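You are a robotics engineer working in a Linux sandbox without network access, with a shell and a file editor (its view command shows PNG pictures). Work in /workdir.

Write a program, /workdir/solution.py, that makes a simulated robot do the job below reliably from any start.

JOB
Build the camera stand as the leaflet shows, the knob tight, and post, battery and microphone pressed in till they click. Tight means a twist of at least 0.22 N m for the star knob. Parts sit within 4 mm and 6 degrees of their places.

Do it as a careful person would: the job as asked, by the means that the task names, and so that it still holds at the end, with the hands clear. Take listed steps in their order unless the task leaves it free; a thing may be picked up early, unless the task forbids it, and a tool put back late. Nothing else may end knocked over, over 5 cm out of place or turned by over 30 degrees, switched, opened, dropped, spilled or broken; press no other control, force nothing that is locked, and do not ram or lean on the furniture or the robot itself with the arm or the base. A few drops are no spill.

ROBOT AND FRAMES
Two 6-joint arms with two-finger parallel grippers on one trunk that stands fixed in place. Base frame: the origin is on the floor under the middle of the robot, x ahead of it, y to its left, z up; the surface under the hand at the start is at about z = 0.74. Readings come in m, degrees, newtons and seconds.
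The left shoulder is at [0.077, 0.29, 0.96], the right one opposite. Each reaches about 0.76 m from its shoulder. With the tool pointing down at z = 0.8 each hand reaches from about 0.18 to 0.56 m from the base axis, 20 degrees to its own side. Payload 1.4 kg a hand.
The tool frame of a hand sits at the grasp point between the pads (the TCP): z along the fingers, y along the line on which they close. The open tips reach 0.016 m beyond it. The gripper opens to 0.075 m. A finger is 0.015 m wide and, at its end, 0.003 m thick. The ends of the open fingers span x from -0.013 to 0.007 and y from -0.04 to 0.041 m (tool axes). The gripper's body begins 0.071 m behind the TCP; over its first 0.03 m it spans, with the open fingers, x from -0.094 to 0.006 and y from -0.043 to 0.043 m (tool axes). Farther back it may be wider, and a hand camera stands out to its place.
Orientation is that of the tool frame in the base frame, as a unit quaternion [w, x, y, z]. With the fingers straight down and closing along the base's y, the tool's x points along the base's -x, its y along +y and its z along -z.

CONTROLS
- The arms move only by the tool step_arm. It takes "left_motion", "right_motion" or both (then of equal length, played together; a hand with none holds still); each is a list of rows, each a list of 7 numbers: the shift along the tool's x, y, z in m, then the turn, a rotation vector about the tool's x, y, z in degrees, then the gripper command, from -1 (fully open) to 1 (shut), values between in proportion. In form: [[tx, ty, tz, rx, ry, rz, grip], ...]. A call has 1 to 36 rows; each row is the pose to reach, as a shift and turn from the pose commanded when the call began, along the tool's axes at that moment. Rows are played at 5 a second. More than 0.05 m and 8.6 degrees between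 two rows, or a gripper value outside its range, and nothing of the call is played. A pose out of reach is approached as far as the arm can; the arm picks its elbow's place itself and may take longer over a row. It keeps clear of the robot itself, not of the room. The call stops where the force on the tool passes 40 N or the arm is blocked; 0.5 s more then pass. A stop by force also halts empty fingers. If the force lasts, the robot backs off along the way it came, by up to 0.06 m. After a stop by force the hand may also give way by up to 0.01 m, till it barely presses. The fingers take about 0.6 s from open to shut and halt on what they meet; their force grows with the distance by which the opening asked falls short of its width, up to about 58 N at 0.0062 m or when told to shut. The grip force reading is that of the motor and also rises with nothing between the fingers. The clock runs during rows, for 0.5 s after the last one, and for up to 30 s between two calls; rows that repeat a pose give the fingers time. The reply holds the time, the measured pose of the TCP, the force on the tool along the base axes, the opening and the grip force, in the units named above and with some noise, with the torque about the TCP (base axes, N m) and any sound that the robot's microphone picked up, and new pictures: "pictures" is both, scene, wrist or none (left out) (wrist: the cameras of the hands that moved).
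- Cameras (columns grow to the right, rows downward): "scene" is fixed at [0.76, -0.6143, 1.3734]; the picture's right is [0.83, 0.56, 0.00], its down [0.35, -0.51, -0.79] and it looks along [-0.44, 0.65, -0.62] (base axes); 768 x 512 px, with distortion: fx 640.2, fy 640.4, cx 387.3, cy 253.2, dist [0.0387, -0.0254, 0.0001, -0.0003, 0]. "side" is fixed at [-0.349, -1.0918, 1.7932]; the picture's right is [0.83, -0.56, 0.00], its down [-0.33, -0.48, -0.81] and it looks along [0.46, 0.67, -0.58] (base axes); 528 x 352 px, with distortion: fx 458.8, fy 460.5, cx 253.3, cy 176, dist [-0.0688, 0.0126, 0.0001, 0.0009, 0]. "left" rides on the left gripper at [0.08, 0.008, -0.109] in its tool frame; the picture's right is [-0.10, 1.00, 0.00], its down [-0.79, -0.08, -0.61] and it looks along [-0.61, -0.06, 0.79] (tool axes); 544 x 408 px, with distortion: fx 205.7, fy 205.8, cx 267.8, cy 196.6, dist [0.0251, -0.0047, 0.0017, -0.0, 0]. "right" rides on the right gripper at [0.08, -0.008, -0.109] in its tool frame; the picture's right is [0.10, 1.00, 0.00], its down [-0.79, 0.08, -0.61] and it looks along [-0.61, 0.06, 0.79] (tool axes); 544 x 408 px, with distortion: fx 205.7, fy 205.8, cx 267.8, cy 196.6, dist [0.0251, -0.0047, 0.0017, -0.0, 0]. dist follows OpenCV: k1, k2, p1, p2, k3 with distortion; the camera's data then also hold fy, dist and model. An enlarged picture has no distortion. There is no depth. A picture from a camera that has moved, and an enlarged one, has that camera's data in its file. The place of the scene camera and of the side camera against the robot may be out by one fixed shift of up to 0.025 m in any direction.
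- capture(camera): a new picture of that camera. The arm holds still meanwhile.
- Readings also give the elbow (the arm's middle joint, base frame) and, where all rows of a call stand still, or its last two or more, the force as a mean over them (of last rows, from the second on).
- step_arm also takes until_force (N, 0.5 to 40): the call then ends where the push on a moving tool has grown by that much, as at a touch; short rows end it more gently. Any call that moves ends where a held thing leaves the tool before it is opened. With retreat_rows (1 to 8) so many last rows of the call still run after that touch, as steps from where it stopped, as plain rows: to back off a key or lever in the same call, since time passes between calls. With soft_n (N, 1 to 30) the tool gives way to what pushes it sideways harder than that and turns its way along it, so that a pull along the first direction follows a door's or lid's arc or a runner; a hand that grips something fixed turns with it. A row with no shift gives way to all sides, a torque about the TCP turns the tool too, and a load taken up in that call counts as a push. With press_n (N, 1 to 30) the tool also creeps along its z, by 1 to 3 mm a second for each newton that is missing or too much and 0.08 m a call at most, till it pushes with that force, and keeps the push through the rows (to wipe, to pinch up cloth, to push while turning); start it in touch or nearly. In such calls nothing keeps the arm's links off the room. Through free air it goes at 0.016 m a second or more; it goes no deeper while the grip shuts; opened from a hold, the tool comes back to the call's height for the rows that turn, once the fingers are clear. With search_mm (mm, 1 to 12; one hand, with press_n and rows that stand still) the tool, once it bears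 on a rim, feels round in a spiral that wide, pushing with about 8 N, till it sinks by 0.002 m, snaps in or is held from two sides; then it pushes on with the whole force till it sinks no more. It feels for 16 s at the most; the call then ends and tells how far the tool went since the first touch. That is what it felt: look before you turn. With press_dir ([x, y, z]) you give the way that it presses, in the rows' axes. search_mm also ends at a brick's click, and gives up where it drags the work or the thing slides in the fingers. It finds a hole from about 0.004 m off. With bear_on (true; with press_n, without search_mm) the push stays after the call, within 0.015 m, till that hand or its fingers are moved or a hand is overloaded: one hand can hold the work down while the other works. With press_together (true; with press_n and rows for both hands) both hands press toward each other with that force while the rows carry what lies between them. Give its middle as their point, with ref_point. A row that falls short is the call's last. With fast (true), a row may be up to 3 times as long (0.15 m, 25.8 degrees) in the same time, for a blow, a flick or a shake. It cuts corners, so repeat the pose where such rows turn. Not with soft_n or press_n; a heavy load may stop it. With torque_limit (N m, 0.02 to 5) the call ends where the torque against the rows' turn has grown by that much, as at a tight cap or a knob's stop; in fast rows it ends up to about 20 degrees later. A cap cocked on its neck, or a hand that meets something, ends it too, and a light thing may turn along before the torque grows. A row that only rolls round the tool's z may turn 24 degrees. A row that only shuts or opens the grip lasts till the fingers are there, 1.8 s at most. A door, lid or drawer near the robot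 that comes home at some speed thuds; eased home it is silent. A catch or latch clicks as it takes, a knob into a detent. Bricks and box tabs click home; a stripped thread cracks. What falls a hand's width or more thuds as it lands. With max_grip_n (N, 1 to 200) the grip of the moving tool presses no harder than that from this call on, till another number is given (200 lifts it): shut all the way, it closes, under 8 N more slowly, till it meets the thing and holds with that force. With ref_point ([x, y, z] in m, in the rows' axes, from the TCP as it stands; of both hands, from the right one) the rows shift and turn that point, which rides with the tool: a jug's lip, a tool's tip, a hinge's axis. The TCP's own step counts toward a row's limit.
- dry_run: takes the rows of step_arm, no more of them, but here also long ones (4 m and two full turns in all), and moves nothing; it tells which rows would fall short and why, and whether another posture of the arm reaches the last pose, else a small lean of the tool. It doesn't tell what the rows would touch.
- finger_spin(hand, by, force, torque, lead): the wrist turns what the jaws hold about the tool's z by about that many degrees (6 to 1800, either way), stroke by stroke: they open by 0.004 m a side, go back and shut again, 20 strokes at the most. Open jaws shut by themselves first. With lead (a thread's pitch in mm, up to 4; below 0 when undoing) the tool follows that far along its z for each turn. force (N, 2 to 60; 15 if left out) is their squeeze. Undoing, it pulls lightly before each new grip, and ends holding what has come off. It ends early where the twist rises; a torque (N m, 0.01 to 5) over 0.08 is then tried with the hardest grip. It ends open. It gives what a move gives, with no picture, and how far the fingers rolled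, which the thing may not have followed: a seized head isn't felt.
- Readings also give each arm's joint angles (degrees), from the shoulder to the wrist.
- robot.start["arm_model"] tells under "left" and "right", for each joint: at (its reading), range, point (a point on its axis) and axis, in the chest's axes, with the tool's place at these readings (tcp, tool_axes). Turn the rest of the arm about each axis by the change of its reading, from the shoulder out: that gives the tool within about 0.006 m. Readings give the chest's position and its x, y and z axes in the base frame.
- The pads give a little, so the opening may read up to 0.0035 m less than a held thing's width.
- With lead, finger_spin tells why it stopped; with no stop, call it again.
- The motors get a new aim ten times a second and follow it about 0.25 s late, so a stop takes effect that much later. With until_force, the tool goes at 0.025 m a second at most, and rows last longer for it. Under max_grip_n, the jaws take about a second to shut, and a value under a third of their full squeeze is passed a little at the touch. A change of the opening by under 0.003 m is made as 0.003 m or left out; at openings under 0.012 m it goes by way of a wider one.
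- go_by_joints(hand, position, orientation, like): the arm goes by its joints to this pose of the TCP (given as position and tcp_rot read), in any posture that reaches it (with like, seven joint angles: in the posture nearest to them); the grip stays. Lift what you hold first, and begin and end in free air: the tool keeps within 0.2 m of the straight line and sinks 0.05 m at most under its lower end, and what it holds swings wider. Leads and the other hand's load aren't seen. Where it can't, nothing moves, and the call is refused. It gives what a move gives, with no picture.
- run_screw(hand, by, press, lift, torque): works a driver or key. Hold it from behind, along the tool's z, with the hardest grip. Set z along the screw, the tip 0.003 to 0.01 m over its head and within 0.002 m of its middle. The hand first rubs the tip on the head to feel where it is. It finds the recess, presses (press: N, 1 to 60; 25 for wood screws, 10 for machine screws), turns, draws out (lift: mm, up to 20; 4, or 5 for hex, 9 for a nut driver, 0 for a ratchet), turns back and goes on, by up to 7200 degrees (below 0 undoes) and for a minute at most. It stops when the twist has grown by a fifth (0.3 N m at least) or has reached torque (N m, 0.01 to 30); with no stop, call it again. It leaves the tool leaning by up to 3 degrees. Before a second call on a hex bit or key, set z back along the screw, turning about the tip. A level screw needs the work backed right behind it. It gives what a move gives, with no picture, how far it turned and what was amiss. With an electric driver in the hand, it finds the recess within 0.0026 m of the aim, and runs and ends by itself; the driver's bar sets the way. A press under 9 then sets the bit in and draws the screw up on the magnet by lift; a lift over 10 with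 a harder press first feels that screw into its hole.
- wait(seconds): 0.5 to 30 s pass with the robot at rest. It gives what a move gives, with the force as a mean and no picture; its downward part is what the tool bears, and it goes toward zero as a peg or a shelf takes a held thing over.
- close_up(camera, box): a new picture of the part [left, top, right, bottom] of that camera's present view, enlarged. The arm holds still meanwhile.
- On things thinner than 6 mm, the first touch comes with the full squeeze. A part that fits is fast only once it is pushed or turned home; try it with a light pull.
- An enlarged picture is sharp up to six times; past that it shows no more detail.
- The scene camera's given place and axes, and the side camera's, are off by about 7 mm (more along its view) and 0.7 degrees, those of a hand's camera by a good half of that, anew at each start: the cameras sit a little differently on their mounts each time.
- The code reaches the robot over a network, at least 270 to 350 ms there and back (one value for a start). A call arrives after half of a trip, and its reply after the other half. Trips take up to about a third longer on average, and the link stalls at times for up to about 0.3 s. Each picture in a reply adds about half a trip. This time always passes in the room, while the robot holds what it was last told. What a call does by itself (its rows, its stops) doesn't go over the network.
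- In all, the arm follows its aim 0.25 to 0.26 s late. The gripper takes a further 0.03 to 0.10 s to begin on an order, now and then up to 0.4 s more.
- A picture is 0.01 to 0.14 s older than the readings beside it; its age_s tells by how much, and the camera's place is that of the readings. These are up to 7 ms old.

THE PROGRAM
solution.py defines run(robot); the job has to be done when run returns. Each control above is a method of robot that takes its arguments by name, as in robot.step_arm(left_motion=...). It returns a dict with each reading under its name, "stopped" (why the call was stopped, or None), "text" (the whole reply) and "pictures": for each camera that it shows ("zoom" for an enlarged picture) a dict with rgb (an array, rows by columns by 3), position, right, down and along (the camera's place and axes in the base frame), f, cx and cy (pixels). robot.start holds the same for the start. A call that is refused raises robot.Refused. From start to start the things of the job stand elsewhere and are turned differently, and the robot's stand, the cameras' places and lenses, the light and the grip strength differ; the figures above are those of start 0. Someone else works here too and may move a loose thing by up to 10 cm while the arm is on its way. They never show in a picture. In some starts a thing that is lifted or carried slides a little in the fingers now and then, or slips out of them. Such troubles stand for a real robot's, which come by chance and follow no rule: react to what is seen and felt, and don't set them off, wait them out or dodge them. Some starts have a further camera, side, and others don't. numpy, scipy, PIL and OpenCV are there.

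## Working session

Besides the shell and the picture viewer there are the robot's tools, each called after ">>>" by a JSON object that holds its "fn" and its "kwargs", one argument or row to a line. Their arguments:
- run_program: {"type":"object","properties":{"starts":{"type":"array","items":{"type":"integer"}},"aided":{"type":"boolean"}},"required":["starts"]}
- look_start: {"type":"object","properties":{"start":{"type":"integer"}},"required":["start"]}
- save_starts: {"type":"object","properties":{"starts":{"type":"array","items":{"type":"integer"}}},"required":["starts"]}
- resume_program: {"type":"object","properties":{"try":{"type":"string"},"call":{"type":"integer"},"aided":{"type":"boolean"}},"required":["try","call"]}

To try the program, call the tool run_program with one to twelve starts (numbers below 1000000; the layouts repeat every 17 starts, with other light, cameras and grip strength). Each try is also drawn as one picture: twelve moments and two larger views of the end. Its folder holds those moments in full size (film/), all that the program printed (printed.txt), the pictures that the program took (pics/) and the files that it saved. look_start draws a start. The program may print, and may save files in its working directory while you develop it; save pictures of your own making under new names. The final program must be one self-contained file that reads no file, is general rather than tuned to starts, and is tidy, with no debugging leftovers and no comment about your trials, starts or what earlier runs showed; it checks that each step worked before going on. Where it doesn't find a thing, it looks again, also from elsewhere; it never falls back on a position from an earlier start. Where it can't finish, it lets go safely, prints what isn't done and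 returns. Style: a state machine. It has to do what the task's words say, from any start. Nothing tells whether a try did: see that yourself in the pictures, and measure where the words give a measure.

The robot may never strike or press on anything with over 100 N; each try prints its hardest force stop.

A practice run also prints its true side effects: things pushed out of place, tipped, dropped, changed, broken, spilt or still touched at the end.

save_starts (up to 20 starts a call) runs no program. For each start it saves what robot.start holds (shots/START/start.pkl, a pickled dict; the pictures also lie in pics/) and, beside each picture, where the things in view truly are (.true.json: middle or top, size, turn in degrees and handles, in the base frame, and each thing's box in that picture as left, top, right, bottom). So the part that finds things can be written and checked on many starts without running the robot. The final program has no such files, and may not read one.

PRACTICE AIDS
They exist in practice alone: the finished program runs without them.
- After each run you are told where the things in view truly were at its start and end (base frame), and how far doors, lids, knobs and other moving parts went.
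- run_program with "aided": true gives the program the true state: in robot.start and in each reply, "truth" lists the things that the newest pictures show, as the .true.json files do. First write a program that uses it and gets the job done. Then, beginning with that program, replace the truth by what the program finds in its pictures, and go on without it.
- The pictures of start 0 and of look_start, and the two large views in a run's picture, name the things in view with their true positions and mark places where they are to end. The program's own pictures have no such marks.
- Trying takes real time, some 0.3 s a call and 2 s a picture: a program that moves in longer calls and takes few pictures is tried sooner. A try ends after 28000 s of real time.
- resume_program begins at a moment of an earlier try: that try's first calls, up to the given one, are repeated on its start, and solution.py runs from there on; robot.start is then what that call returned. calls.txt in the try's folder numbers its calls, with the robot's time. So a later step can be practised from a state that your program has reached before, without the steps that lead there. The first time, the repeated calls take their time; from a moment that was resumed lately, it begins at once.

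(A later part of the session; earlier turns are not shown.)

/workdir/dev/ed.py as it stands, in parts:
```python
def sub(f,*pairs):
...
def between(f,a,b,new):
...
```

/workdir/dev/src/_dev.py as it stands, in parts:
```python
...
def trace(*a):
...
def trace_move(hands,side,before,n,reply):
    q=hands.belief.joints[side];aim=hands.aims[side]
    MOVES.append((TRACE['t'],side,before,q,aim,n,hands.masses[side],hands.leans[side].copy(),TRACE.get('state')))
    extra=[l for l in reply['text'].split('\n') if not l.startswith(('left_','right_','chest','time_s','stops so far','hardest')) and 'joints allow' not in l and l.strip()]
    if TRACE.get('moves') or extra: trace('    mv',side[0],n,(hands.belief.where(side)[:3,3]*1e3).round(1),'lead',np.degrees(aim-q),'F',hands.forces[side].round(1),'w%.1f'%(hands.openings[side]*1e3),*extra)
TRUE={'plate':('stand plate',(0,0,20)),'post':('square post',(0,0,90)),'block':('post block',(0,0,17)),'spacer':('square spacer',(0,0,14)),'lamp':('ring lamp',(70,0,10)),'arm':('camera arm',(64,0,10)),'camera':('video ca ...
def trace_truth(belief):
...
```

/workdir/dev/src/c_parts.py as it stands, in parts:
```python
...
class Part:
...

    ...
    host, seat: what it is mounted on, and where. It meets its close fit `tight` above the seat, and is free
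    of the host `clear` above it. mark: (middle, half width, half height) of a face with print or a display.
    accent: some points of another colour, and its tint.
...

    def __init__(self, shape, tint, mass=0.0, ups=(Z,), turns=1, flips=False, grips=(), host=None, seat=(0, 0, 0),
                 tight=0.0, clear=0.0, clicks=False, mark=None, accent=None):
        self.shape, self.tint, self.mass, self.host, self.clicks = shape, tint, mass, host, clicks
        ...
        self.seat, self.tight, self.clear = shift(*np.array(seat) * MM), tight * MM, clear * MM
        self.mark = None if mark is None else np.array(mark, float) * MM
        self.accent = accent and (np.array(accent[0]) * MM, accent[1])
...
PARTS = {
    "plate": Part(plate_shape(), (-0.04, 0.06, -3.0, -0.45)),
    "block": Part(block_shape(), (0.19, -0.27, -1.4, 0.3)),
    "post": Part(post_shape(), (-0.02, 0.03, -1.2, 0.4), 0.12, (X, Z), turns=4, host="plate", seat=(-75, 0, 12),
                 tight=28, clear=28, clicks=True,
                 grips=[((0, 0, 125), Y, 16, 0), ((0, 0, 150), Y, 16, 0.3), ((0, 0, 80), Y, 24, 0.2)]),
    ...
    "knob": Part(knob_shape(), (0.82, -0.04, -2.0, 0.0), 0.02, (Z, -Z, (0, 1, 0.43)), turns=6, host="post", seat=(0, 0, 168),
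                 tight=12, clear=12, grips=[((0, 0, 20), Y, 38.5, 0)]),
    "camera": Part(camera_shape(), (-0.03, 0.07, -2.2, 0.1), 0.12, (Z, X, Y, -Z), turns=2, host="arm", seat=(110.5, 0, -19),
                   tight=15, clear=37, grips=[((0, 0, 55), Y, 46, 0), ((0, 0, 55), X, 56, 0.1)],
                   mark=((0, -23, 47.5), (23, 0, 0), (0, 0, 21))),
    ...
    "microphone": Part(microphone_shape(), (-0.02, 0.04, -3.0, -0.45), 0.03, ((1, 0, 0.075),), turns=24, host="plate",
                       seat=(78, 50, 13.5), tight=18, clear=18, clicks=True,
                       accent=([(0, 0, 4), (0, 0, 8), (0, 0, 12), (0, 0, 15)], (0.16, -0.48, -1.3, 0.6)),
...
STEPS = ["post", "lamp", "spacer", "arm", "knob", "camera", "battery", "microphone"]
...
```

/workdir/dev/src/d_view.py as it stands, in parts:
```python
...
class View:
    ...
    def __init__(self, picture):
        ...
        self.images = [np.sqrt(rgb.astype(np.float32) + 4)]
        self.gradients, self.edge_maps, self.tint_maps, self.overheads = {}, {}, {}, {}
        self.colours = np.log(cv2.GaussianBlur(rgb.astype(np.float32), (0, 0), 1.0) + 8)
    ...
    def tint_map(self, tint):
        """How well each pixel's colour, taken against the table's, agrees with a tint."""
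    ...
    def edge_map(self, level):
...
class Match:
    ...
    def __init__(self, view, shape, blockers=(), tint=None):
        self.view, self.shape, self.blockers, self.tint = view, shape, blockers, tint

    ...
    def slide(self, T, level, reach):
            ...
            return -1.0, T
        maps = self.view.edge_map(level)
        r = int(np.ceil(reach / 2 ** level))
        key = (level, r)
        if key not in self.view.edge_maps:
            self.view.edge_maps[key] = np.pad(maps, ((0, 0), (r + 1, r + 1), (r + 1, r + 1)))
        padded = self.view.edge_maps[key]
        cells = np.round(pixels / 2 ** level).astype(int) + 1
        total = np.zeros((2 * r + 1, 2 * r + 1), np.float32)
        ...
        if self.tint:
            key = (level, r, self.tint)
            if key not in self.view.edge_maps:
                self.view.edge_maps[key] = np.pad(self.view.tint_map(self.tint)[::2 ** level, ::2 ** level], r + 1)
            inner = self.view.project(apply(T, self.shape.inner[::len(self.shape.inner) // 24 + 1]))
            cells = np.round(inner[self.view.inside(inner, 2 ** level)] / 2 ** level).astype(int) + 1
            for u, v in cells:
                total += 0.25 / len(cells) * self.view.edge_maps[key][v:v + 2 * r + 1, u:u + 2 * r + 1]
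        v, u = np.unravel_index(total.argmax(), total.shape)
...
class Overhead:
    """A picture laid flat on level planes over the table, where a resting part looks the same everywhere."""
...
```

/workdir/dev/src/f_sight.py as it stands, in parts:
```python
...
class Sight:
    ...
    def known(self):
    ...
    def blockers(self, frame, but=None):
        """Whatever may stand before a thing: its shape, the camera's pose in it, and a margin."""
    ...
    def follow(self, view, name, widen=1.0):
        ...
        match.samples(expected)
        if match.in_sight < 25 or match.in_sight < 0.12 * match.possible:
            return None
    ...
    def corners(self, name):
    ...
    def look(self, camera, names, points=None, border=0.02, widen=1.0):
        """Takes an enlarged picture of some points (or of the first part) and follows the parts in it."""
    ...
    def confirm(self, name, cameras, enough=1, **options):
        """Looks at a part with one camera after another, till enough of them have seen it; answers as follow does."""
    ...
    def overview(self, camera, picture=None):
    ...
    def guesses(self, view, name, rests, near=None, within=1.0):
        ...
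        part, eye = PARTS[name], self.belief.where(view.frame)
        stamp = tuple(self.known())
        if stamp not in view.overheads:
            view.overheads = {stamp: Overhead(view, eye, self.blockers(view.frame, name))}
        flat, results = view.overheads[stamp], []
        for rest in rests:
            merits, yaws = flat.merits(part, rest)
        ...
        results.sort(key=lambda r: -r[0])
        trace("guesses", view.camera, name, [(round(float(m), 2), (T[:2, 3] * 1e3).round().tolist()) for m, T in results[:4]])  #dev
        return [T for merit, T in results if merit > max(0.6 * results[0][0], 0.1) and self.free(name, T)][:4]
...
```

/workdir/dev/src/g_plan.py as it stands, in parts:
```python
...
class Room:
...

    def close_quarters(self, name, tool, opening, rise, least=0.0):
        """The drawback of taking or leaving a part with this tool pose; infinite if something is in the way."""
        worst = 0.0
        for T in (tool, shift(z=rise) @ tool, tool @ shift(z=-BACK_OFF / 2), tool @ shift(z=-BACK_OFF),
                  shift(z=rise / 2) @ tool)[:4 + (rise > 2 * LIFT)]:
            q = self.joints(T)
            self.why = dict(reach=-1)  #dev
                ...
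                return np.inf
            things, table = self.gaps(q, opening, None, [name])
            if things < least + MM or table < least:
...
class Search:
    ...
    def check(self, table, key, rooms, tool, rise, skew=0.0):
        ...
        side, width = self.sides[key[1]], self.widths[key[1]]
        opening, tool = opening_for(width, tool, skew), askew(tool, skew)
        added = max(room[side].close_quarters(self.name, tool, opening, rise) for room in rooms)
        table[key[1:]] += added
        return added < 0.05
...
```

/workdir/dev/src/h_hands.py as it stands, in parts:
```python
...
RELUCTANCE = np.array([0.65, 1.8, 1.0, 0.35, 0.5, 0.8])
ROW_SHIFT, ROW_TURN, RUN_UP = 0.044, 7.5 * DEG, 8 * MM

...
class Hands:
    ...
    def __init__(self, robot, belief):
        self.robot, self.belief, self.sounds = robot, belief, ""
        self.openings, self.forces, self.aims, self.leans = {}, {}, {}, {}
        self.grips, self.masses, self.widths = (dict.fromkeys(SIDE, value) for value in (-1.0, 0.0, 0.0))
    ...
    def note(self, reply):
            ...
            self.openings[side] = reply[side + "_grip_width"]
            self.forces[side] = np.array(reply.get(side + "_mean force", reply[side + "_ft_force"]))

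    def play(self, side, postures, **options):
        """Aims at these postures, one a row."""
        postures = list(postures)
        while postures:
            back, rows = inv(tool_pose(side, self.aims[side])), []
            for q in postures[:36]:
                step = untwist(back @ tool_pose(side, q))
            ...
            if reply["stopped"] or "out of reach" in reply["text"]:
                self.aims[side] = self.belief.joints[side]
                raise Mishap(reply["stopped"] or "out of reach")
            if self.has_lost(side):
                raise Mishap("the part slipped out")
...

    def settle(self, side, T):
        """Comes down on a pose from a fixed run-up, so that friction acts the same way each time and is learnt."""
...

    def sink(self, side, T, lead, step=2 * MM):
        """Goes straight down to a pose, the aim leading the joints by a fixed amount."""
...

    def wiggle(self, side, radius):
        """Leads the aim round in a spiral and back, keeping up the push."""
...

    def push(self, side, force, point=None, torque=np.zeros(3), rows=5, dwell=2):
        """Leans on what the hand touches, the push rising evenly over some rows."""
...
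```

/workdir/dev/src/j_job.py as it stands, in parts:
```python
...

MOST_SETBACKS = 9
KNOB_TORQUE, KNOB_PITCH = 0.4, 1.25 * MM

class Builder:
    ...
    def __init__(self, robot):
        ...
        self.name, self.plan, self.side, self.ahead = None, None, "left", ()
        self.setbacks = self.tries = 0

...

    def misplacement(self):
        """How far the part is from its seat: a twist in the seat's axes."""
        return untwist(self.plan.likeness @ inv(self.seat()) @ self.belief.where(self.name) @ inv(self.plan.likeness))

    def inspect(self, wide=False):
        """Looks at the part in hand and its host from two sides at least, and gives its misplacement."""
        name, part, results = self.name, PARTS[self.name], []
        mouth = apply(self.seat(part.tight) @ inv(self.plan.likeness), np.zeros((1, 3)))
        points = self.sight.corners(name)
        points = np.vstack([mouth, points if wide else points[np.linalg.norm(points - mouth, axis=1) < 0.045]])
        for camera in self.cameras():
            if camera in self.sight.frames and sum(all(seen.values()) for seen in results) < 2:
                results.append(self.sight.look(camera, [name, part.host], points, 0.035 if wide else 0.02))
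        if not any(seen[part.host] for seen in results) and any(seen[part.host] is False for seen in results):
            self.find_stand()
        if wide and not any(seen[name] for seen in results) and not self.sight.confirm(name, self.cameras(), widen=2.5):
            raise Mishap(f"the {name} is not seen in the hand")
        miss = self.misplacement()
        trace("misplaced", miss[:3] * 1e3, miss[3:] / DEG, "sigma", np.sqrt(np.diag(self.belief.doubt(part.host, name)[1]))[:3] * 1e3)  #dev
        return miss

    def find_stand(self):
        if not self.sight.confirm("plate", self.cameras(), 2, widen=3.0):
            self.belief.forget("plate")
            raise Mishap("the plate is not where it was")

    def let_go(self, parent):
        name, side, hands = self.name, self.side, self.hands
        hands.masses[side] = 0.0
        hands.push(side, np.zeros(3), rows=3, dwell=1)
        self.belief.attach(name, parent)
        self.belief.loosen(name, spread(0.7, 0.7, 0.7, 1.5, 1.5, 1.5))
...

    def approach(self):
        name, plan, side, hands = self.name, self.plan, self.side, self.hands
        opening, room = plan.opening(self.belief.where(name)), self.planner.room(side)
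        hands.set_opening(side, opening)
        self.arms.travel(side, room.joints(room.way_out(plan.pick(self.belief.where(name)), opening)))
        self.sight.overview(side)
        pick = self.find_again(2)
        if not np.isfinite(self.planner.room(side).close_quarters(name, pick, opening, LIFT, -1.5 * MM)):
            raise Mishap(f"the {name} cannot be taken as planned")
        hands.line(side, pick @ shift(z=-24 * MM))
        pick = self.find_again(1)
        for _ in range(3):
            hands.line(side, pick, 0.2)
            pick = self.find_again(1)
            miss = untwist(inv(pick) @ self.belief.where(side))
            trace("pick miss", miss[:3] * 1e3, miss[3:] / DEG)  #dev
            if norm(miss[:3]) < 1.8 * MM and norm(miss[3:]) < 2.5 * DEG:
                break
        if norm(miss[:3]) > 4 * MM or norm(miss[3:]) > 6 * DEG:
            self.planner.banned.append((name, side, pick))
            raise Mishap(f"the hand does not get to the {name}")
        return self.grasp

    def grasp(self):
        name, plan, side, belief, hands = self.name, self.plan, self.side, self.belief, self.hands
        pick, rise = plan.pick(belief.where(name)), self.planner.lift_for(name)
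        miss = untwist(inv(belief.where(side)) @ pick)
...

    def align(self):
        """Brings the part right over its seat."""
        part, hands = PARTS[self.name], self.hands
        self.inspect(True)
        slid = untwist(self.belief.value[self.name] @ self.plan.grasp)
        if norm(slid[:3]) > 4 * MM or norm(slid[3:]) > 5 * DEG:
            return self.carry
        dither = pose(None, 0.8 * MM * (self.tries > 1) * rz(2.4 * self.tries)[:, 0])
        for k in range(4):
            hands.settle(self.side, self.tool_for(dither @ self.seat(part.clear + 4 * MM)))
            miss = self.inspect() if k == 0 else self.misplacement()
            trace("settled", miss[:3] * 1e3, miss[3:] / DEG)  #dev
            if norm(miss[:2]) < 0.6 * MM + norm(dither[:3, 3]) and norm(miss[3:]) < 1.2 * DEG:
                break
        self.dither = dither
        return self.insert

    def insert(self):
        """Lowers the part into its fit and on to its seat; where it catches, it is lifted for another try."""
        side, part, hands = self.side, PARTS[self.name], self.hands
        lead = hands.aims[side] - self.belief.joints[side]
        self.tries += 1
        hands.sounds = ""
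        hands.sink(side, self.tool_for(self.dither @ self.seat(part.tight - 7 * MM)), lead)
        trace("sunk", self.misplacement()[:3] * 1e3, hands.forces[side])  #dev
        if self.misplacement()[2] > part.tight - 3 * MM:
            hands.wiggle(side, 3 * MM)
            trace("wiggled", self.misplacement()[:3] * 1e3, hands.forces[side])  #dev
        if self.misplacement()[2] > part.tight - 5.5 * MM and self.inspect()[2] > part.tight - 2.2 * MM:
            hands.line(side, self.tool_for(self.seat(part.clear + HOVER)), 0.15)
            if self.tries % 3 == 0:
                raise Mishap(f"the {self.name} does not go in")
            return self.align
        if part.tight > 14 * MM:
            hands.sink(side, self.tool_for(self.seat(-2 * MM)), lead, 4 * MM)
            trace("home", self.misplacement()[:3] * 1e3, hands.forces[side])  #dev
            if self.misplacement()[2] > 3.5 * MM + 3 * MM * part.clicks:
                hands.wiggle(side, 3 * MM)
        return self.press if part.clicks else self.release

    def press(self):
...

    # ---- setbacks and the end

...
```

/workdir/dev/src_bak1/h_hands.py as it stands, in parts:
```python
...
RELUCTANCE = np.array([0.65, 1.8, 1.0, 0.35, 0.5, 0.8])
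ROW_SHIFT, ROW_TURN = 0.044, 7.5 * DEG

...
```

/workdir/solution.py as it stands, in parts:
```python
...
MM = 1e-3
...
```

```bash
cd /workdir/dev; python3 - <<'EOF'
from ed import *
# perception
sub('f_sight.py','if match.in_sight < 25 or match.in_sight < 0.12 * match.possible:','if match.in_sight < 28:',
 '''        trace("guesses",''','''        flat.layers.clear()
        trace("guesses",''',
 '''        stamp = tuple(self.known())
        if stamp not in view.overheads:
            view.overheads = {stamp: Overhead(view, eye, self.blockers(view.frame, name))}
        flat, results = view.overheads[stamp], []
''','''        flat, results = Overhead(view, eye, self.blockers(view.frame, name)), []
''','        flat.layers.clear()\n','')
sub('d_view.py','self.gradients, self.edge_maps, self.tint_maps, self.overheads = {}, {}, {}, {}','self.gradients, self.edge_maps, self.tint_maps = {}, {}, {}',
 'self.view, self.shape, self.blockers, self.tint = view, shape, blockers, tint','self.view, self.shape, self.blockers, self.tint, self.padded = view, shape, blockers, tint, {}',
 '''        maps = self.view.edge_map(level)
        r = int(np.ceil(reach / 2 ** level))
        key = (level, r)
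        if key not in self.view.edge_maps:
            self.view.edge_maps[key] = np.pad(maps, ((0, 0), (r + 1, r + 1), (r + 1, r + 1)))
        padded = self.view.edge_maps[key]
''','''        r = int(np.ceil(reach / 2 ** level))
        if (level, r) not in self.padded:
            tinted = self.tint and np.pad(self.view.tint_map(self.tint)[::2 ** level, ::2 ** level], r + 1)
            self.padded = {(level, r): (np.pad(self.view.edge_map(level), ((0, 0), (r + 1,) * 2, (r + 1,) * 2)), tinted)}
        padded, tinted = self.padded[level, r]
''','''            key = (level, r, self.tint)
            if key not in self.view.edge_maps:
                self.view.edge_maps[key] = np.pad(self.view.tint_map(self.tint)[::2 ** level, ::2 ** level], r + 1)
''','','self.view.edge_maps[key][v:v + 2 * r + 1, u:u + 2 * r + 1]','tinted[v:v + 2 * r + 1, u:u + 2 * r + 1]')
# parts
sub('c_parts.py','tight=0.0, clear=0.0, clicks=False, mark=None, accent=None):','tight=0.0, clear=0.0, play=(0.3, 0.4, 1.5, 1.0), clicks=False, mark=None, accent=None):',
 '        self.mark = None if','        self.play = spread(play[0], play[0], play[1], play[2], play[2], play[3])\n        self.mark = None if',
 'tight=28, clear=28, clicks=True,','tight=28, clear=28, play=(0.15, 0.3, 0.2, 0.7), clicks=True,',
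 'tight=12, clear=12,','tight=12, clear=12, play=(0.3, 8, 0.7, 90),',
 'tight=15, clear=37,','tight=15, clear=37, play=(0.7, 0.6, 0.7, 1.3),',
 'tight=18, clear=18, clicks=True,','tight=18, clear=18, play=(0.3, 1, 1, 90), clicks=True,',
 '    of the host `clear` above it. mark:','    of the host `clear` above it. play: how it may sit in its seat (sideways, in height, leaning, turned).\n    mark:')
# planner
sub('g_plan.py','def close_quarters(self, name, tool, opening, rise, least=0.0):','def close_quarters(self, name, tool, width, opening, rise, least=0.0):',
 '''        for T in (tool, shift(z=rise) @ tool, tool @ shift(z=-BACK_OFF / 2), tool @ shift(z=-BACK_OFF),
                  shift(z=rise / 2) @ tool)[:4 + (rise > 2 * LIFT)]:
''','''        for T, apart in ((tool, opening), (tool, width), (shift(z=rise) @ tool, width),
                         (tool @ shift(z=-BACK_OFF / 2), opening), (tool @ shift(z=-BACK_OFF), opening),
                         (shift(z=rise / 2) @ tool, width))[:5 + (rise > 2 * LIFT)]:
''','things, table = self.gaps(q, opening, None, [name])','things, table = self.gaps(q, apart, None, [name])',
 'close_quarters(self.name, tool, opening, rise) for room in rooms)','close_quarters(self.name, tool, width, opening, rise, least) for room in rooms)',
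 '        opening, tool = opening_for(width, tool, skew), askew(tool, skew)\n','        opening, tool = opening_for(width, tool, skew), askew(tool, skew)\n        least = -MM if self.holder and key[1] == len(self.poses) - 1 else 0.0\n')
# hands
between('h_hands.py','    def settle(','    def sink(','''    def settle(self, side, T, run_up, pace=0.06):
        """Comes to a pose from a run-up, so that friction acts the same way each time and can be learnt."""
        self.line(side, run_up, 0.3, dwell=1, learn=0)
        self.line(side, T, pace, dwell=3, learn=0.8)

''')
between('h_hands.py','    def wiggle(','    def push(','''    def wiggle(self, side, point, least, most):
        """Draws a point of the held part round in a level spiral, chiefly with the soft wrist, keeping up the push."""
        aim, J = self.aims[side], jacobian(side, self.belief.joints[side])
        J = J[:3] + np.cross(J[3:].T, point - self.belief.where(side)[:3, 3]).T
        easiest = (J / STIFFNESS).T @ np.linalg.inv(J / STIFFNESS @ J.T)
        radii = np.r_[least / 2, np.linspace(least, most, 25), most / 2, most / 3, most / 4, 0, 0, 0]
        self.play(side, [aim + easiest @ (radius * rz(k * np.pi / 4)[:, 0]) for k, radius in enumerate(radii)])

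''')
sub('h_hands.py','ROW_SHIFT, ROW_TURN, RUN_UP = 0.044, 7.5 * DEG, 8 * MM','ROW_SHIFT, ROW_TURN = 0.044, 7.5 * DEG',
 'self.openings, self.forces, self.aims, self.leans = {}, {}, {}, {}','self.openings, self.forces, self.torques, self.aims, self.leans = {}, {}, {}, {}, {}\n        self.since_stop = dict.fromkeys(SIDE, np.inf)',
 '''reply[side + "_ft_force"]))
''','''reply[side + "_ft_force"]))
            self.torques[side] = np.array(reply[side + "_ft_torque"])

    def felt_aim(self, side):
        """The aim as the motors' torques show it. A stop resets the aim to a pose that the readings do not tell."""
        q = self.belief.joints[side]
        return q - jacobian(side, q).T @ np.r_[self.forces[side], self.torques[side]] / STIFFNESS
''',
 '''                self.aims[side] = self.belief.joints[side]
                raise Mishap(reply["stopped"] or "out of reach")
''','''                self.aims[side], self.since_stop[side] = self.felt_aim(side), 1
                raise Mishap(reply["stopped"] or "out of reach")
            if not postures and self.since_stop[side] < 8 and norm(self.forces[side]) < 8:
                self.since_stop[side] += 1
                self.aims[side] = self.aims[side] + (self.felt_aim(side) - self.aims[side]) / self.since_stop[side]
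''')
sub('_dev.py',"'F',hands.forces[side].round(1),","'felt',np.degrees(hands.felt_aim(side)-aim).round(1),'F',hands.forces[side].round(1),",
 "TRACE.get('state')))","TRACE.get('state'),hands.felt_aim(side),reply['stopped']))")
# job
between('j_job.py','    def misplacement(self):','    def find_stand','''    def misplacement(self):
        """How far the part is from its seat: a twist in the seat's axes."""
        likeness = inv(self.plan.likeness)
        return untwist(inv(self.seat() @ likeness) @ self.belief.where(self.name) @ likeness)

    def foot(self):
        """The point of the part that goes into its seat first."""
        return (self.belief.where(self.name) @ inv(self.plan.likeness))[:3, 3]

    def inspect(self, wide=False):
        """Looks at the part in hand and at what it goes on, from two sides at least, and gives its misplacement."""
        name, part = self.name, PARTS[self.name]
        hosts = [part.host] + [STEPS[STEPS.index(name) - 1]] * (name in ("spacer", "arm", "knob"))
        mouth = (self.seat(part.tight) @ inv(self.plan.likeness))[:3, 3]
        points = self.sight.corners(name)
        points = np.vstack([mouth, points if wide else points[np.linalg.norm(points - mouth, axis=1) < 0.045]])
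        held, below = [], []
        for camera in self.cameras():
            if camera in self.sight.frames and min(held.count(True), below.count(True)) < 2:
                seen = self.sight.look(camera, [name] + hosts, points, 0.035 if wide else 0.02)
                held.append(seen[name])
                below.append(any(seen[host] for host in hosts) or seen[part.host])
        if True not in below and False in below:
            self.find_stand()
        if wide and True not in held and not self.sight.confirm(name, self.cameras(), widen=2.5):
            raise Mishap(f"the {name} is not seen in the hand")
        miss = self.misplacement()
        trace("misplaced", miss[:3] * 1e3, miss[3:] / DEG, "sigma", np.sqrt(np.diag(self.belief.doubt(part.host, name)[1]))[:3] * 1e3, held, below)  #dev
        return miss

''')
between('j_job.py','    def approach(self):','    def grasp(self):','''    def approach(self):
        name, plan, side, hands = self.name, self.plan, self.side, self.hands
        planned, opening = plan.pick(self.belief.where(name)), plan.opening(self.belief.where(name))
        room = self.planner.room(side)
        hands.set_opening(side, opening)
        self.arms.travel(side, room.joints(room.way_out(planned, opening)))
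        self.sight.overview(side)
        pick = self.find_again(2)
        if (norm(pick[:3, 3] - planned[:3, 3]) > 0.025 or angle_of(inv(planned) @ pick) > 25 * DEG
                or np.isinf(self.planner.room(side).close_quarters(name, pick, plan.width, opening, LIFT, -1.5 * MM))):
            raise Mishap(f"the {name} cannot be taken as planned")
        hands.line(side, pick @ shift(z=-26 * MM))
        pick = self.find_again(1)
        hands.line(side, pick, 0.15, dwell=3, learn=0.8)
        for again in (True, True, False):
            pick = self.find_again(1)
            miss = untwist(inv(pick) @ self.belief.where(side))
            trace("pick miss", miss[:3] * 1e3, miss[3:] / DEG)  #dev
            if norm(miss[:3]) < (1.8 if again else 3.5) * MM and norm(miss[3:]) < (2.5 if again else 5) * DEG:
                return self.grasp
            if again:
                hands.settle(side, pick, pick @ shift(z=-20 * MM), 0.15)
        self.planner.banned.append((name, side, pick))
        raise Mishap(f"the hand does not get to the {name}")

''')
between('j_job.py','    def align(self):','    # ---- setbacks','''    def align(self):
        """Brings the part right over its seat."""
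        part = PARTS[self.name]
        self.inspect(True)
        slid = untwist(self.belief.value[self.name] @ self.plan.grasp)
        if norm(slid[:3]) > 4 * MM or norm(slid[3:]) > 5 * DEG:
            return self.carry
        for _ in range(3):
            over, above = (self.tool_for(self.seat(part.clear + height)) for height in (4 * MM, 13 * MM))
            self.hands.settle(self.side, over, above)
            miss = self.inspect()
            if norm(miss[:2]) < 2.5 * MM and norm(miss[3:]) < 2 * DEG:
                break
        return self.insert

    def insert(self):
        """Lowers the part into its fit and on to its seat; where it catches, it is lifted for another try."""
        side, part, hands = self.side, PARTS[self.name], self.hands
        lead = hands.aims[side] - self.belief.joints[side]
        aside = shift(*(MM * (self.tries > 1) * rz(2.4 * self.tries)[:, 0]))
        self.tries += 1
        hands.sounds = ""
        hands.sink(side, self.tool_for(aside @ self.seat(part.tight - 7 * MM)), lead)
        trace("sunk", self.misplacement()[:3] * 1e3, hands.forces[side])  #dev
        for radii in ((1.5, 4), (4, 7.5)):
            if self.misplacement()[2] > part.tight - 3 * MM:
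                hands.wiggle(side, self.foot(), *np.array(radii) * MM)
                trace("wiggled", self.misplacement()[:3] * 1e3, hands.forces[side])  #dev
        if self.misplacement()[2] > part.tight - 5 * MM and self.inspect()[2] > part.tight - 2.2 * MM:
            hands.line(side, shift(z=part.clear - part.tight + HOVER) @ self.belief.where(side), 0.15, learn=0)
            if self.tries % 4 == 0:
                raise Mishap(f"the {self.name} does not go in")
            return self.align
        if part.tight > 14 * MM:
            hands.sink(side, self.tool_for(self.seat(-2 * MM)), lead, 4 * MM)
            trace("home", self.misplacement()[:3] * 1e3, hands.forces[side])  #dev
            if self.misplacement()[2] > (6 if part.clicks else 3) * MM:
                hands.wiggle(side, self.foot(), 1.5 * MM, 4 * MM)
        return self.press if part.clicks else self.release

    def press(self):
        """Presses harder and harder till the part clicks."""
        side, hands = self.side, self.hands
        for force in (7, 12, 16, 20, 24, 28, 31):
            if not hands.heard("snap", "click"):
                hands.push(side, -force * Z, self.foot(), rows=4)
                trace("push", force, self.misplacement()[:3] * 1e3, self.misplacement()[3:] / DEG, hands.forces[side])  #dev
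        hands.push(side, -2 * Z, self.foot())
        if not hands.heard("snap", "click"):
            raise Mishap(f"the {self.name} did not click")
        return self.release

    def release(self):
        name, part, belief = self.name, PARTS[self.name], self.belief
        belief.relabel(name, inv(self.plan.likeness))
        self.let_go(part.host)
        for camera in (self.side, "scene"):
            self.sight.look(camera, [name, part.host])
        miss = untwist(inv(part.seat) @ belief.value[name])
        trace("seated", name, miss[:3] * 1e3, miss[3:] / DEG)  #dev
        trace_truth(belief)  #dev
        belief.observe(part.host, name, part.seat, part.play)
        self.mounted.append(name)
        self.setbacks = 0
        return self.next_step

    # ---- tightening the knob

    def tighten(self):
        """Brings a hand to the knob, for strokes as long as it can make."""
        self.name = "knob"
        self.side, self.stroke = self.planner.stroke()
        trace("stroke", self.side, len(self.stroke), np.degrees(np.arccos(-self.stroke[0][2, 2])))  #dev
        side, centre = self.side, self.belief.where("knob")[:3, 3]
        self.arms.make_way(side, [self.round_knob(angle) for angle in np.linspace(0, self.sweep(), 5)], [centre])
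        self.hands.set_opening(side, KNOB_OPENING)
        room = self.planner.room(side)
        self.arms.travel(side, room.joints(room.way_out(self.round_knob(0), KNOB_OPENING)))
        self.sight.overview(side)
        self.find_knob()
        self.hands.line(side, self.round_knob(0))
        self.strokes = 0
        return self.turn

    def sweep(self):
        return (len(self.stroke) - 1) * 10 * DEG

    def round_knob(self, angle):
        """The tool's pose at this angle of a stroke."""
        return pose(rz(-angle), self.belief.where("knob")[:3, 3]) @ self.stroke[0]

    def sweep_to(self, start, end, pace, **options):
        angles = np.linspace(start, end, int(abs(end - start) / (10 * DEG)) + 2)[1:]
        self.hands.move(self.side, [self.hands.joints(self.side, self.round_knob(a)) for a in angles], pace, **options)

    def find_knob(self):
        if not self.sight.confirm("knob", self.cameras(), 2):
            self.find_stand()

    def turn(self):
        """One stroke. Near the end of the thread, or once the knob resists, it goes in steps and reads the twist."""
        belief, hands, side = self.belief, self.hands, self.side
        if self.strokes % 4 == 0:
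            self.find_knob()
        miss = untwist(inv(self.round_knob(0)) @ belief.where(side))
        trace("knob", self.strokes, untwist(inv(PARTS["knob"].seat) @ belief.value["knob"])[:3] * 1e3, "plate", belief.where("plate")[:2, 3] * 1e3, round(yaw_of(belief.where("plate")) / DEG, 1), "off", miss[:3] * 1e3)  #dev
        if norm(miss[:3]) > 2.5 * MM:
            hands.settle(side, self.round_knob(0), self.round_knob(15 * DEG), 0.5)
        hands.set_opening(side, 0)
        if abs(hands.openings[side] - 38 * MM) > 3 * MM:
            hands.set_opening(side, KNOB_OPENING)
            raise Mishap("the fingers did not close on the knob")
        angle, twist_felt, stopped = 0.0, 0.0, False
        while angle < self.sweep() - 4 * DEG and twist_felt < KNOB_TORQUE:
            wary = stopped or twist_felt > 0.25
            step = 7 * DEG if wary else max(THREAD - self.screwed - angle, 18 * DEG)
            try:
                self.sweep_to(angle, min(angle + step, self.sweep()), 0.5 if wary else 0.9, learn=0, force=-4 * Z,
                              **({"torque_limit": 0.5} if step > 30 * DEG else {}))
                stopped, twist_felt = False, hands.torques[side][2]
            except Mishap:
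                if step <= 30 * DEG:
                    raise
                stopped = True
            angle += -rotvec(belief.where(side) @ inv(self.round_knob(angle)))[2]
            trace("turned", round(angle / DEG), round((self.screwed + angle) / DEG), hands.torques[side], hands.forces[side])  #dev
        if twist_felt > 0.25:
            hands.push(side, np.zeros(3), rows=2, dwell=0)
        hands.set_opening(side, KNOB_OPENING)
        self.screwed, self.strokes = self.screwed + angle, self.strokes + 1
        belief.value["knob"] = belief.value["knob"] @ pose(rz(-angle), -KNOB_PITCH * angle / (2 * np.pi) * Z)
        belief.loosen("knob", spread(0.05, 0.05, 0.3, 0.1, 0.1, 3))
        if twist_felt >= KNOB_TORQUE:
            return self.check_knob
        if self.screwed > 1.6 * THREAD:
            self.screwed = THREAD
            raise Mishap("the knob does not come tight")
        self.sweep_to(angle, 0, 1.0, learn=0.5)
        return self.turn

    def check_knob(self):
        """The knob has to be down on the arm; lamp and arm stand straight under it."""
        belief = self.belief
        self.arms.back_off(self.side)
        for name in ("lamp", "spacer", "arm"):
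            belief.put(name, "post", PARTS[name].seat, spread(0.3, 0.3, 0.3, 0.5, 0.5, 1))
        for camera in (self.side, "scene"):
            self.sight.look(camera, ["arm", "knob", "lamp"], border=0.03)
        height = belief.between("arm", "knob")[0][2, 3] - 20 * MM
        trace("knob height", height * 1e3)  #dev
        if height > 3.5 * MM:
            raise Mishap("the knob resists but is not down")
        self.tight = True
        return self.next_step

''')
sub('j_job.py','KNOB_TORQUE, KNOB_PITCH = 0.4, 1.25 * MM','KNOB_TORQUE, KNOB_PITCH, THREAD = 0.58, 1.25 * MM, 2200 * DEG','        self.setbacks = self.tries = 0','        self.stroke, self.screwed = None, 0.0\n        self.setbacks = self.tries = self.strokes = 0',
 'MOST_SETBACKS = 9','MOST_SETBACKS = 5')
EOF
python3 build.py dev True True; cd ..; grep -n 'overheads' solution.py
```

```text
2655 lines
```

>>> {"fn": "run_program", "kwargs": {
  "starts": [0,1,4,5,7,8]
}}

```text
start 0: the program ran to its end; ended at 1175 s after 628 calls; force stops 0; side effects: none; picture: runs/014_start0/film.png
truly, at the start (base frame, m): stand plate middle [0.41, -0.084, 0.76], turned -85.0 degrees; ring lamp middle [0.597, -0.044, 0.75], turned -113.0 degrees; square spacer middle [0.385, 0.208, 0.754], turned 133.0 degrees; camera arm middle [0.279, 0.049, 0.75], turned 87.0 degrees; video camera middle [0.366, -0.29, 0.78], turned 11.0 degrees; square post middle [0.539, 0.217, 0.838], turned -59.0 degrees; star knob middle [0.438, 0.076, 0.753], turned -103.0 degrees; camera battery middle [0.591, -0.193, 0.75], turned 155.0 degrees; microphone middle [0.255, 0.173, 0.75], turned -16.0 degrees; post block middle [0.511, 0.2, 0.757], turned -59.0 degrees; swap box lid flap middle [0.44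, -0.398, 0.741], turned to 0.0 degrees (shut 90.0, open 0.0); swap box left lid wing middle [0.324, -0.501, 0.741], turned to 0.0 degrees (shut 90.0, open 0.0)
truly, at the end (base frame, m): stand plate middle [0.41, -0.084, 0.76], turned -85.0 degrees; ring lamp middle [0.41, -0.08, 0.862], turned -85.0 degrees; square spacer middle [0.404, -0.01, 0.886], turned 95.0 degrees; camera arm middle [0.409, -0.073, 0.91], turned -86.0 degrees; video camera middle [0.413, -0.119, 0.922], turned -86.0 degrees; square post middle [0.404, -0.01, 0.842], turned -175.0 degrees; star knob middle [0.404, -0.01, 0.933], turned 147.0 degrees; camera battery middle [0.413, -0.119, 0.966], turned 95.0 degrees; microphone middle [0.374, 0.174, 0.75], turned 10.0 degrees; post block middle [0.511, 0.2, 0.757], turned -59.0 degrees; swap box lid flap middle [0.44, -0.398, 0.741], turned to 0.0 degrees (shut 90.0, open 0.0); swap box left lid wing middle [0.324, -0.501, 0.741], turned to 0.0 degrees (shut 90.0, open 0.0); swap box lid middle [0.44, -0.504, 0.741], turned to 0.0 degrees (shut 90.0, open 0.0)
truly, parts that move: swap box lid flap turns from 90 (shut) to 0 (open) degrees: 0 at the start, 0 to 0 on the way, 0 at the end; swap box left lid wing turns from 90 (shut) to 0 (open) degrees: 0 at the start, 0 to 0 on the way, 0 at the end; swap box lid turns from 90 (shut) to 0 (open) degrees: 0 at the start, 0 to 0 on the way, 0 at the end; swap box right lid wing turns from 90 (shut) to 0 (open) degrees: 0 at the start, 0 to 0 on the way, 0 at the end; swap box left back ear turns from 90 (shut) to 0 (open) degrees: 0 at the start, 0 to 0 on the way, 0 at the end; swap box back wall turns from 90 (shut) to 0 (open) degrees: -0 at the start, -0 to -0 on the way, -0 at the end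; swap box right back ear turns from 90 (shut) to 0 (open) degrees: 0 at the start, 0 to 0 on the way, 0 at the end
Not done: microphone

start 1: the program ran to its end; ended at 1091 s after 540 calls; force stops 0; side effects: none; picture: runs/014_start1/film.png
truly, at the start (base frame, m): stand plate middle [0.439, 0.068, 0.76], turned -89.0 degrees; ring lamp middle [0.581, 0.158, 0.75], turned 93.0 degrees; square spacer middle [0.287, 0.274, 0.754], turned 108.0 degrees; camera arm middle [0.291, 0.051, 0.75], turned 82.0 degrees; video camera middle [0.587, -0.118, 0.78], turned -48.0 degrees; square post middle [0.581, 0.353, 0.838], turned -86.0 degrees; star knob middle [0.392, 0.23, 0.753], turned -75.0 degrees; camera battery middle [0.374, -0.082, 0.75], turned 89.0 degrees; microphone middle [0.388, 0.329, 0.75], turned 81.0 degrees; swap box left lid wing middle [0.324, -0.351, 0.741], turned to 0.0 degrees (shut 90.0, open 0.0); swap box left back ear middle [0.314, -0.466, 0.741], turned to 0.0 degrees (shut 90.0, open 0.0); swap box lid middle [0.44, -0.354, 0.741], turned to 0.0 degrees (shut 90.0, open 0.0); swap box back wall middle [0.44, -0.465, 0.741], turned to -0.0 degrees (shut 90.0, open 0.0); post block middle [0.548, 0.351, 0.757], turned -86.0 degrees; swap box lid flap middle [0.44, -0.248, 0.741], turned to 0.0 degrees (shut 90.0, open 0.0); swap box left side middle [0.314, -0.582, 0.741], turned to 0.0 degrees (shut 90.0, open 0.0)
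truly, at the end (base frame, m): stand plate middle [0.439, 0.068, 0.76], turned -89.0 degrees; ring lamp middle [0.438, 0.073, 0.862], turned -90.0 degrees; square spacer middle [0.438, 0.143, 0.886], turned -180.0 degrees; camera arm middle [0.438, 0.079, 0.91], turned -90.0 degrees; video camera middle [0.438, 0.033, 0.922], turned -90.0 degrees; square post middle [0.438, 0.143, 0.842], turned -90.0 degrees; star knob middle [0.438, 0.143, 0.933], turned 85.0 degrees; camera battery middle [0.438, 0.033, 0.966], turned 90.0 degrees; microphone middle [0.489, -0.01, 0.802], turned -67.0 degrees; swap box left lid wing middle [0.324, -0.351, 0.741], turned to 0.0 degrees (shut 90.0, open 0.0); swap box lid flap middle [0.44, -0.248, 0.741], turned to 0.0 degrees (shut 90.0, open 0.0); swap box lid middle [0.44, -0.354, 0.741], turned to 0.0 degrees (shut 90.0, open 0.0); swap box left back ear middle [0.314, -0.466, 0.741], turned to 0.0 degrees (shut 90.0, open 0.0); swap box back wall middle [0.44, -0.465, 0.741], turned to -0.0 degrees (shut 90.0, open 0.0); post block middle [0.547, 0.351, 0.757], turned -86.0 degrees; swap box right lid wing middle [0.556, -0.351, 0.741], turned to 0.0 degrees (shut 90.0, open 0.0)
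truly, parts that move: swap box left lid wing turns from 90 (shut) to 0 (open) degrees: 0 at the start, 0 to 0 on the way, 0 at the end; swap box left back ear turns from 90 (shut) to 0 (open) degrees: 0 at the start, 0 to 0 on the way, 0 at the end; swap box lid turns from 90 (shut) to 0 (open) degrees: 0 at the start, 0 to 0 on the way, 0 at the end; swap box back wall turns from 90 (shut) to 0 (open) degrees: -0 at the start, -0 to -0 on the way, -0 at the end; swap box lid flap turns from 90 (shut) to 0 (open) degrees: 0 at the start, 0 to 0 on the way, 0 at the end; swap box left side turns from 90 (shut) to 0 (open) degrees: 0 at the start, 0 to 0 on the way, 0 at the end; swap box right lid wing turns from 90 (shut) to 0 (open) degrees: 0 at the start, 0 to 0 on the way, 0 at the end; swap box right back ear turns from 90 (shut) to 0 (open) degrees: 0 at the start, 0 to 0 on the way, 0 at the end

start 4: the program ran to its end; ended at 221 s after 122 calls; force stops 0; side effects: rig post is still touched; picture: runs/014_start4/film.png
truly, at the start (base frame, m): stand plate middle [0.402, -0.168, 0.76], turned 77.0 degrees; ring lamp middle [0.592, -0.033, 0.75], turned -76.0 degrees; square spacer middle [0.465, 0.12, 0.754], turned -59.0 degrees; camera arm middle [0.373, 0.301, 0.75], turned 15.0 degrees; video camera middle [0.561, -0.214, 0.78], turned -92.0 degrees; square post middle [0.556, 0.211, 0.838], turned -90.0 degrees; star knob middle [0.56, 0.137, 0.753], turned 65.0 degrees; camera battery middle [0.31, 0.033, 0.75], turned -74.0 degrees; microphone middle [0.563, 0.279, 0.75], turned 130.0 degrees; post block middle [0.523, 0.211, 0.757], turned -90.0 degrees; swap box lid flap middle [0.44, -0.348, 0.741], turned to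 0.0 degrees (shut 90.0, open 0.0); swap box left lid wing middle [0.324, -0.451, 0.741], turned to 0.0 degrees (shut 90.0, open 0.0)
truly, at the end (base frame, m): stand plate middle [0.381, -0.17, 0.76], turned 68.0 degrees; ring lamp middle [0.592, -0.033, 0.75], turned -76.0 degrees; square spacer middle [0.465, 0.12, 0.754], turned -59.0 degrees; camera arm middle [0.373, 0.301, 0.75], turned 15.0 degrees; video camera middle [0.561, -0.214, 0.78], turned -92.0 degrees; square post middle [0.353, -0.24, 0.842], turned 158.0 degrees; star knob middle [0.56, 0.137, 0.753], turned 65.0 degrees; camera battery middle [0.31, 0.033, 0.75], turned -74.0 degrees; microphone middle [0.563, 0.279, 0.75], turned 130.0 degrees; swap box lid flap middle [0.44, -0.348, 0.741], turned to 0.0 degrees (shut 90.0, open 0.0); swap box left lid wing middle [0.324, -0.451, 0.741], turned to 0.0 degrees (shut 90.0, open 0.0); swap box lid middle [0.44, -0.454, 0.741], turned to 0.0 degrees (shut 90.0, open 0.0); swap box right lid wing middle [0.556, -0.451, 0.741], turned to 0.0 degrees (shut 90.0, open 0.0); swap box left back ear middle [0.314, -0.566, 0.741], turned to 0.0 degrees (shut 90.0, open 0.0); swap box back wall middle [0.44, -0.565, 0.741], turned to -0.0 degrees (shut 90.0, open 0.0); swap box right back ear middle [0.566, -0.566, 0.741], turned to 0.0 degrees (shut 90.0, open 0.0)
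truly, parts that move: swap box lid flap turns from 90 (shut) to 0 (open) degrees: 0 at the start, 0 to 0 on the way, 0 at the end; swap box left lid wing turns from 90 (shut) to 0 (open) degrees: 0 at the start, 0 to 0 on the way, 0 at the end; swap box lid turns from 90 (shut) to 0 (open) degrees: 0 at the start, 0 to 0 on the way, 0 at the end; swap box left back ear turns from 90 (shut) to 0 (open) degrees: 0 at the start, 0 to 0 on the way, 0 at the end; swap box right lid wing turns from 90 (shut) to 0 (open) degrees: 0 at the start, 0 to 0 on the way, 0 at the end; swap box back wall turns from 90 (shut) to 0 (open) degrees: -0 at the start, -0 to -0 on the way, -0 at the end; swap box right back ear turns from 90 (shut) to 0 (open) degrees: 0 at the start, 0 to 0 on the way, 0 at the end
Not done: post, lamp, spacer, arm, knob, camera, battery, microphone

start 5: the program ran to its end; ended at 884 s after 446 calls; force stops 0; side effects: none; picture: runs/014_start5/film.png
truly, at the start (base frame, m): stand plate middle [0.482, 0.038, 0.76], turned -95.0 degrees; ring lamp middle [0.636, 0.009, 0.75], turned -95.0 degrees; square spacer middle [0.678, 0.173, 0.754], turned 165.0 degrees; camera arm middle [0.334, 0.051, 0.75], turned 110.0 degrees; video camera middle [0.558, -0.199, 0.78], turned 152.0 degrees; square post middle [0.592, 0.191, 0.838], turned -88.0 degrees; star knob middle [0.426, 0.184, 0.753], turned 169.0 degrees; camera battery middle [0.437, -0.156, 0.75], turned 126.0 degrees; microphone middle [0.548, 0.235, 0.75], turned 72.0 degrees; post block middle [0.56, 0.19, 0.757], turned -88.0 degrees; swap box lid flap middle [0.49, -0.298, 0.741], turned to 0.0 degrees (shut 90.0, open 0.0); swap box left lid wing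 middle [0.374, -0.401, 0.741], turned to 0.0 degrees (shut 90.0, open 0.0); swap box lid middle [0.49, -0.404, 0.741], turned to 0.0 degrees (shut 90.0, open 0.0)
truly, at the end (base frame, m): stand plate middle [0.482, 0.038, 0.76], turned -95.0 degrees; ring lamp middle [0.482, 0.042, 0.862], turned -96.0 degrees; square spacer middle [0.49, 0.112, 0.886], turned 174.0 degrees; camera arm middle [0.483, 0.049, 0.91], turned -96.0 degrees; video camera middle [0.478, 0.003, 0.922], turned -96.0 degrees; square post middle [0.489, 0.112, 0.842], turned -96.0 degrees; star knob middle [0.489, 0.112, 0.933], turned 81.0 degrees; camera battery middle [0.478, 0.003, 0.966], turned 84.0 degrees; microphone middle [0.525, -0.045, 0.802], turned -69.0 degrees; swap box left lid wing middle [0.374, -0.401, 0.741], turned to 0.0 degrees (shut 90.0, open 0.0); swap box lid flap middle [0.49, -0.298, 0.741], turned to 0.0 degrees (shut 90.0, open 0.0); swap box lid middle [0.49, -0.404, 0.741], turned to 0.0 degrees (shut 90.0, open 0.0); post block middle [0.559, 0.19, 0.757], turned -88.0 degrees; swap box left back ear middle [0.364, -0.516, 0.741], turned to 0.0 degrees (shut 90.0, open 0.0); swap box back wall middle [0.49, -0.515, 0.741], turned to -0.0 degrees (shut 90.0, open 0.0)
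truly, parts that move: swap box lid flap turns from 90 (shut) to 0 (open) degrees: 0 at the start, 0 to 0 on the way, 0 at the end; swap box left lid wing turns from 90 (shut) to 0 (open) degrees: 0 at the start, 0 to 0 on the way, 0 at the end; swap box lid turns from 90 (shut) to 0 (open) degrees: 0 at the start, 0 to 0 on the way, 0 at the end; swap box left back ear turns from 90 (shut) to 0 (open) degrees: 0 at the start, 0 to 0 on the way, 0 at the end; swap box back wall turns from 90 (shut) to 0 (open) degrees: -0 at the start, -0 to -0 on the way, -0 at the end; swap box right lid wing turns from 90 (shut) to 0 (open) degrees: 0 at the start, 0 to 0 on the way, 0 at the end; swap box right back ear turns from 90 (shut) to 0 (open) degrees: 0 at the start, 0 to 0 on the way, 0 at the end

start 7: the program ran to its end; ended at 1052 s after 519 calls; force stops 0; side effects: none; picture: runs/014_start7/film.png
truly, at the start (base frame, m): stand plate middle [0.4, -0.036, 0.76], turned 91.0 degrees; ring lamp middle [0.628, -0.124, 0.75], turned 98.0 degrees; square spacer middle [0.534, 0.292, 0.754], turned 143.0 degrees; camera arm middle [0.361, 0.193, 0.75], turned 114.0 degrees; video camera middle [0.552, -0.285, 0.78], turned -163.0 degrees; square post middle [0.547, 0.167, 0.838], turned -93.0 degrees; star knob middle [0.541, 0.033, 0.753], turned 121.0 degrees; camera battery middle [0.351, -0.24, 0.75], turned -169.0 degrees; microphone middle [0.535, -0.101, 0.75], turned 63.0 degrees; post block middle [0.514, 0.168, 0.757], turned -93.0 degrees; swap box lid flap middle [0.49, -0.398, 0.741], turned to 0.0 degrees (shut 90.0, open 0.0); swap box left lid wing middle [0.374, -0.501, 0.741], turned to 0.0 degrees (shut 90.0, open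 0.0)
truly, at the end (base frame, m): stand plate middle [0.4, -0.036, 0.76], turned 91.0 degrees; ring lamp middle [0.4, -0.04, 0.862], turned 92.0 degrees; square spacer middle [0.402, -0.111, 0.886], turned 2.0 degrees; camera arm middle [0.4, -0.047, 0.91], turned 91.0 degrees; video camera middle [0.398, 0.0, 0.922], turned 92.0 degrees; square post middle [0.402, -0.111, 0.842], turned -178.0 degrees; star knob middle [0.402, -0.111, 0.933], turned -35.0 degrees; camera battery middle [0.398, 0.0, 0.966], turned -88.0 degrees; microphone middle [0.348, 0.041, 0.802], turned 124.0 degrees; post block middle [0.514, 0.168, 0.757], turned -93.0 degrees; swap box lid flap middle [0.49, -0.398, 0.741], turned to 0.0 degrees (shut 90.0, open 0.0); swap box left lid wing middle [0.374, -0.501, 0.741], turned to 0.0 degrees (shut 90.0, open 0.0); swap box lid middle [0.49, -0.504, 0.741], turned to 0.0 degrees (shut 90.0, open 0.0)
truly, parts that move: swap box lid flap turns from 90 (shut) to 0 (open) degrees: 0 at the start, 0 to 0 on the way, 0 at the end; swap box left lid wing turns from 90 (shut) to 0 (open) degrees: 0 at the start, 0 to 0 on the way, 0 at the end; swap box lid turns from 90 (shut) to 0 (open) degrees: 0 at the start, 0 to 0 on the way, 0 at the end; swap box right lid wing turns from 90 (shut) to 0 (open) degrees: 0 at the start, 0 to 0 on the way, 0 at the end; swap box right back ear turns from 90 (shut) to 0 (open) degrees: 0 at the start, 0 to 0 on the way, 0 at the end; swap box back wall turns from 90 (shut) to 0 (open) degrees: -0 at the start, -0 to -0 on the way, -0 at the end; swap box left back ear turns from 90 (shut) to 0 (open) degrees: 0 at the start, 0 to 0 on the way, 0 at the end

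start 8: the program ran to its end; ended at 841 s after 516 calls; force stops 0; side effects: none; picture: runs/014_start8/film.png
truly, at the start (base frame, m): stand plate middle [0.484, -0.058, 0.76], turned -96.0 degrees; ring lamp middle [0.649, -0.117, 0.75], turned -97.0 degrees; square spacer middle [0.653, 0.065, 0.754], turned 127.0 degrees; camera arm middle [0.345, 0.01, 0.75], turned -85.0 degrees; video camera middle [0.415, -0.328, 0.78], turned 7.0 degrees; square post middle [0.612, 0.152, 0.838], turned -77.0 degrees; star knob middle [0.334, 0.239, 0.753], turned -6.0 degrees; camera battery middle [0.345, -0.15, 0.75], turned -16.0 degrees; microphone middle [0.51, 0.178, 0.75], turned 59.0 degrees; post block middle [0.58, 0.145, 0.757], turned -77.0 degrees; swap box lid flap middle [0.49, -0.398, 0.741], turned to 0.0 degrees (shut 90.0, open 0.0)
truly, at the end (base frame, m): stand plate middle [0.484, -0.058, 0.76], turned -96.0 degrees; ring lamp middle [0.485, -0.053, 0.86], turned -96.0 degrees; square spacer middle [0.653, 0.065, 0.754], turned 127.0 degrees; camera arm middle [0.345, 0.01, 0.75], turned -85.0 degrees; video camera middle [0.415, -0.328, 0.78], turned 7.0 degrees; square post middle [0.492, 0.016, 0.842], turned -96.0 degrees; star knob middle [0.334, 0.239, 0.753], turned -6.0 degrees; camera battery middle [0.345, -0.15, 0.75], turned -16.0 degrees; microphone middle [0.51, 0.178, 0.75], turned 59.0 degrees; post block middle [0.576, 0.146, 0.757], turned -77.0 degrees; swap box lid flap middle [0.49, -0.398, 0.741], turned to 0.0 degrees (shut 90.0, open 0.0); stand leaflet middle [0.839, -0.053, 0.873], turned -88.0 degrees
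truly, parts that move: swap box lid flap turns from 90 (shut) to 0 (open) degrees: 0 at the start, 0 to 0 on the way, 0 at the end; swap box left lid wing turns from 90 (shut) to 0 (open) degrees: 0 at the start, 0 to 0 on the way, 0 at the end; swap box lid turns from 90 (shut) to 0 (open) degrees: 0 at the start, 0 to 0 on the way, 0 at the end; swap box left back ear turns from 90 (shut) to 0 (open) degrees: 0 at the start, 0 to 0 on the way, 0 at the end; swap box right lid wing turns from 90 (shut) to 0 (open) degrees: 0 at the start, 0 to 0 on the way, 0 at the end; swap box back wall turns from 90 (shut) to 0 (open) degrees: -0 at the start, -0 to -0 on the way, -0 at the end; swap box right back ear turns from 90 (shut) to 0 (open) degrees: 0 at the start, 0 to 0 on the way, 0 at the end
Not done: spacer, arm, knob, camera, battery, microphone
```

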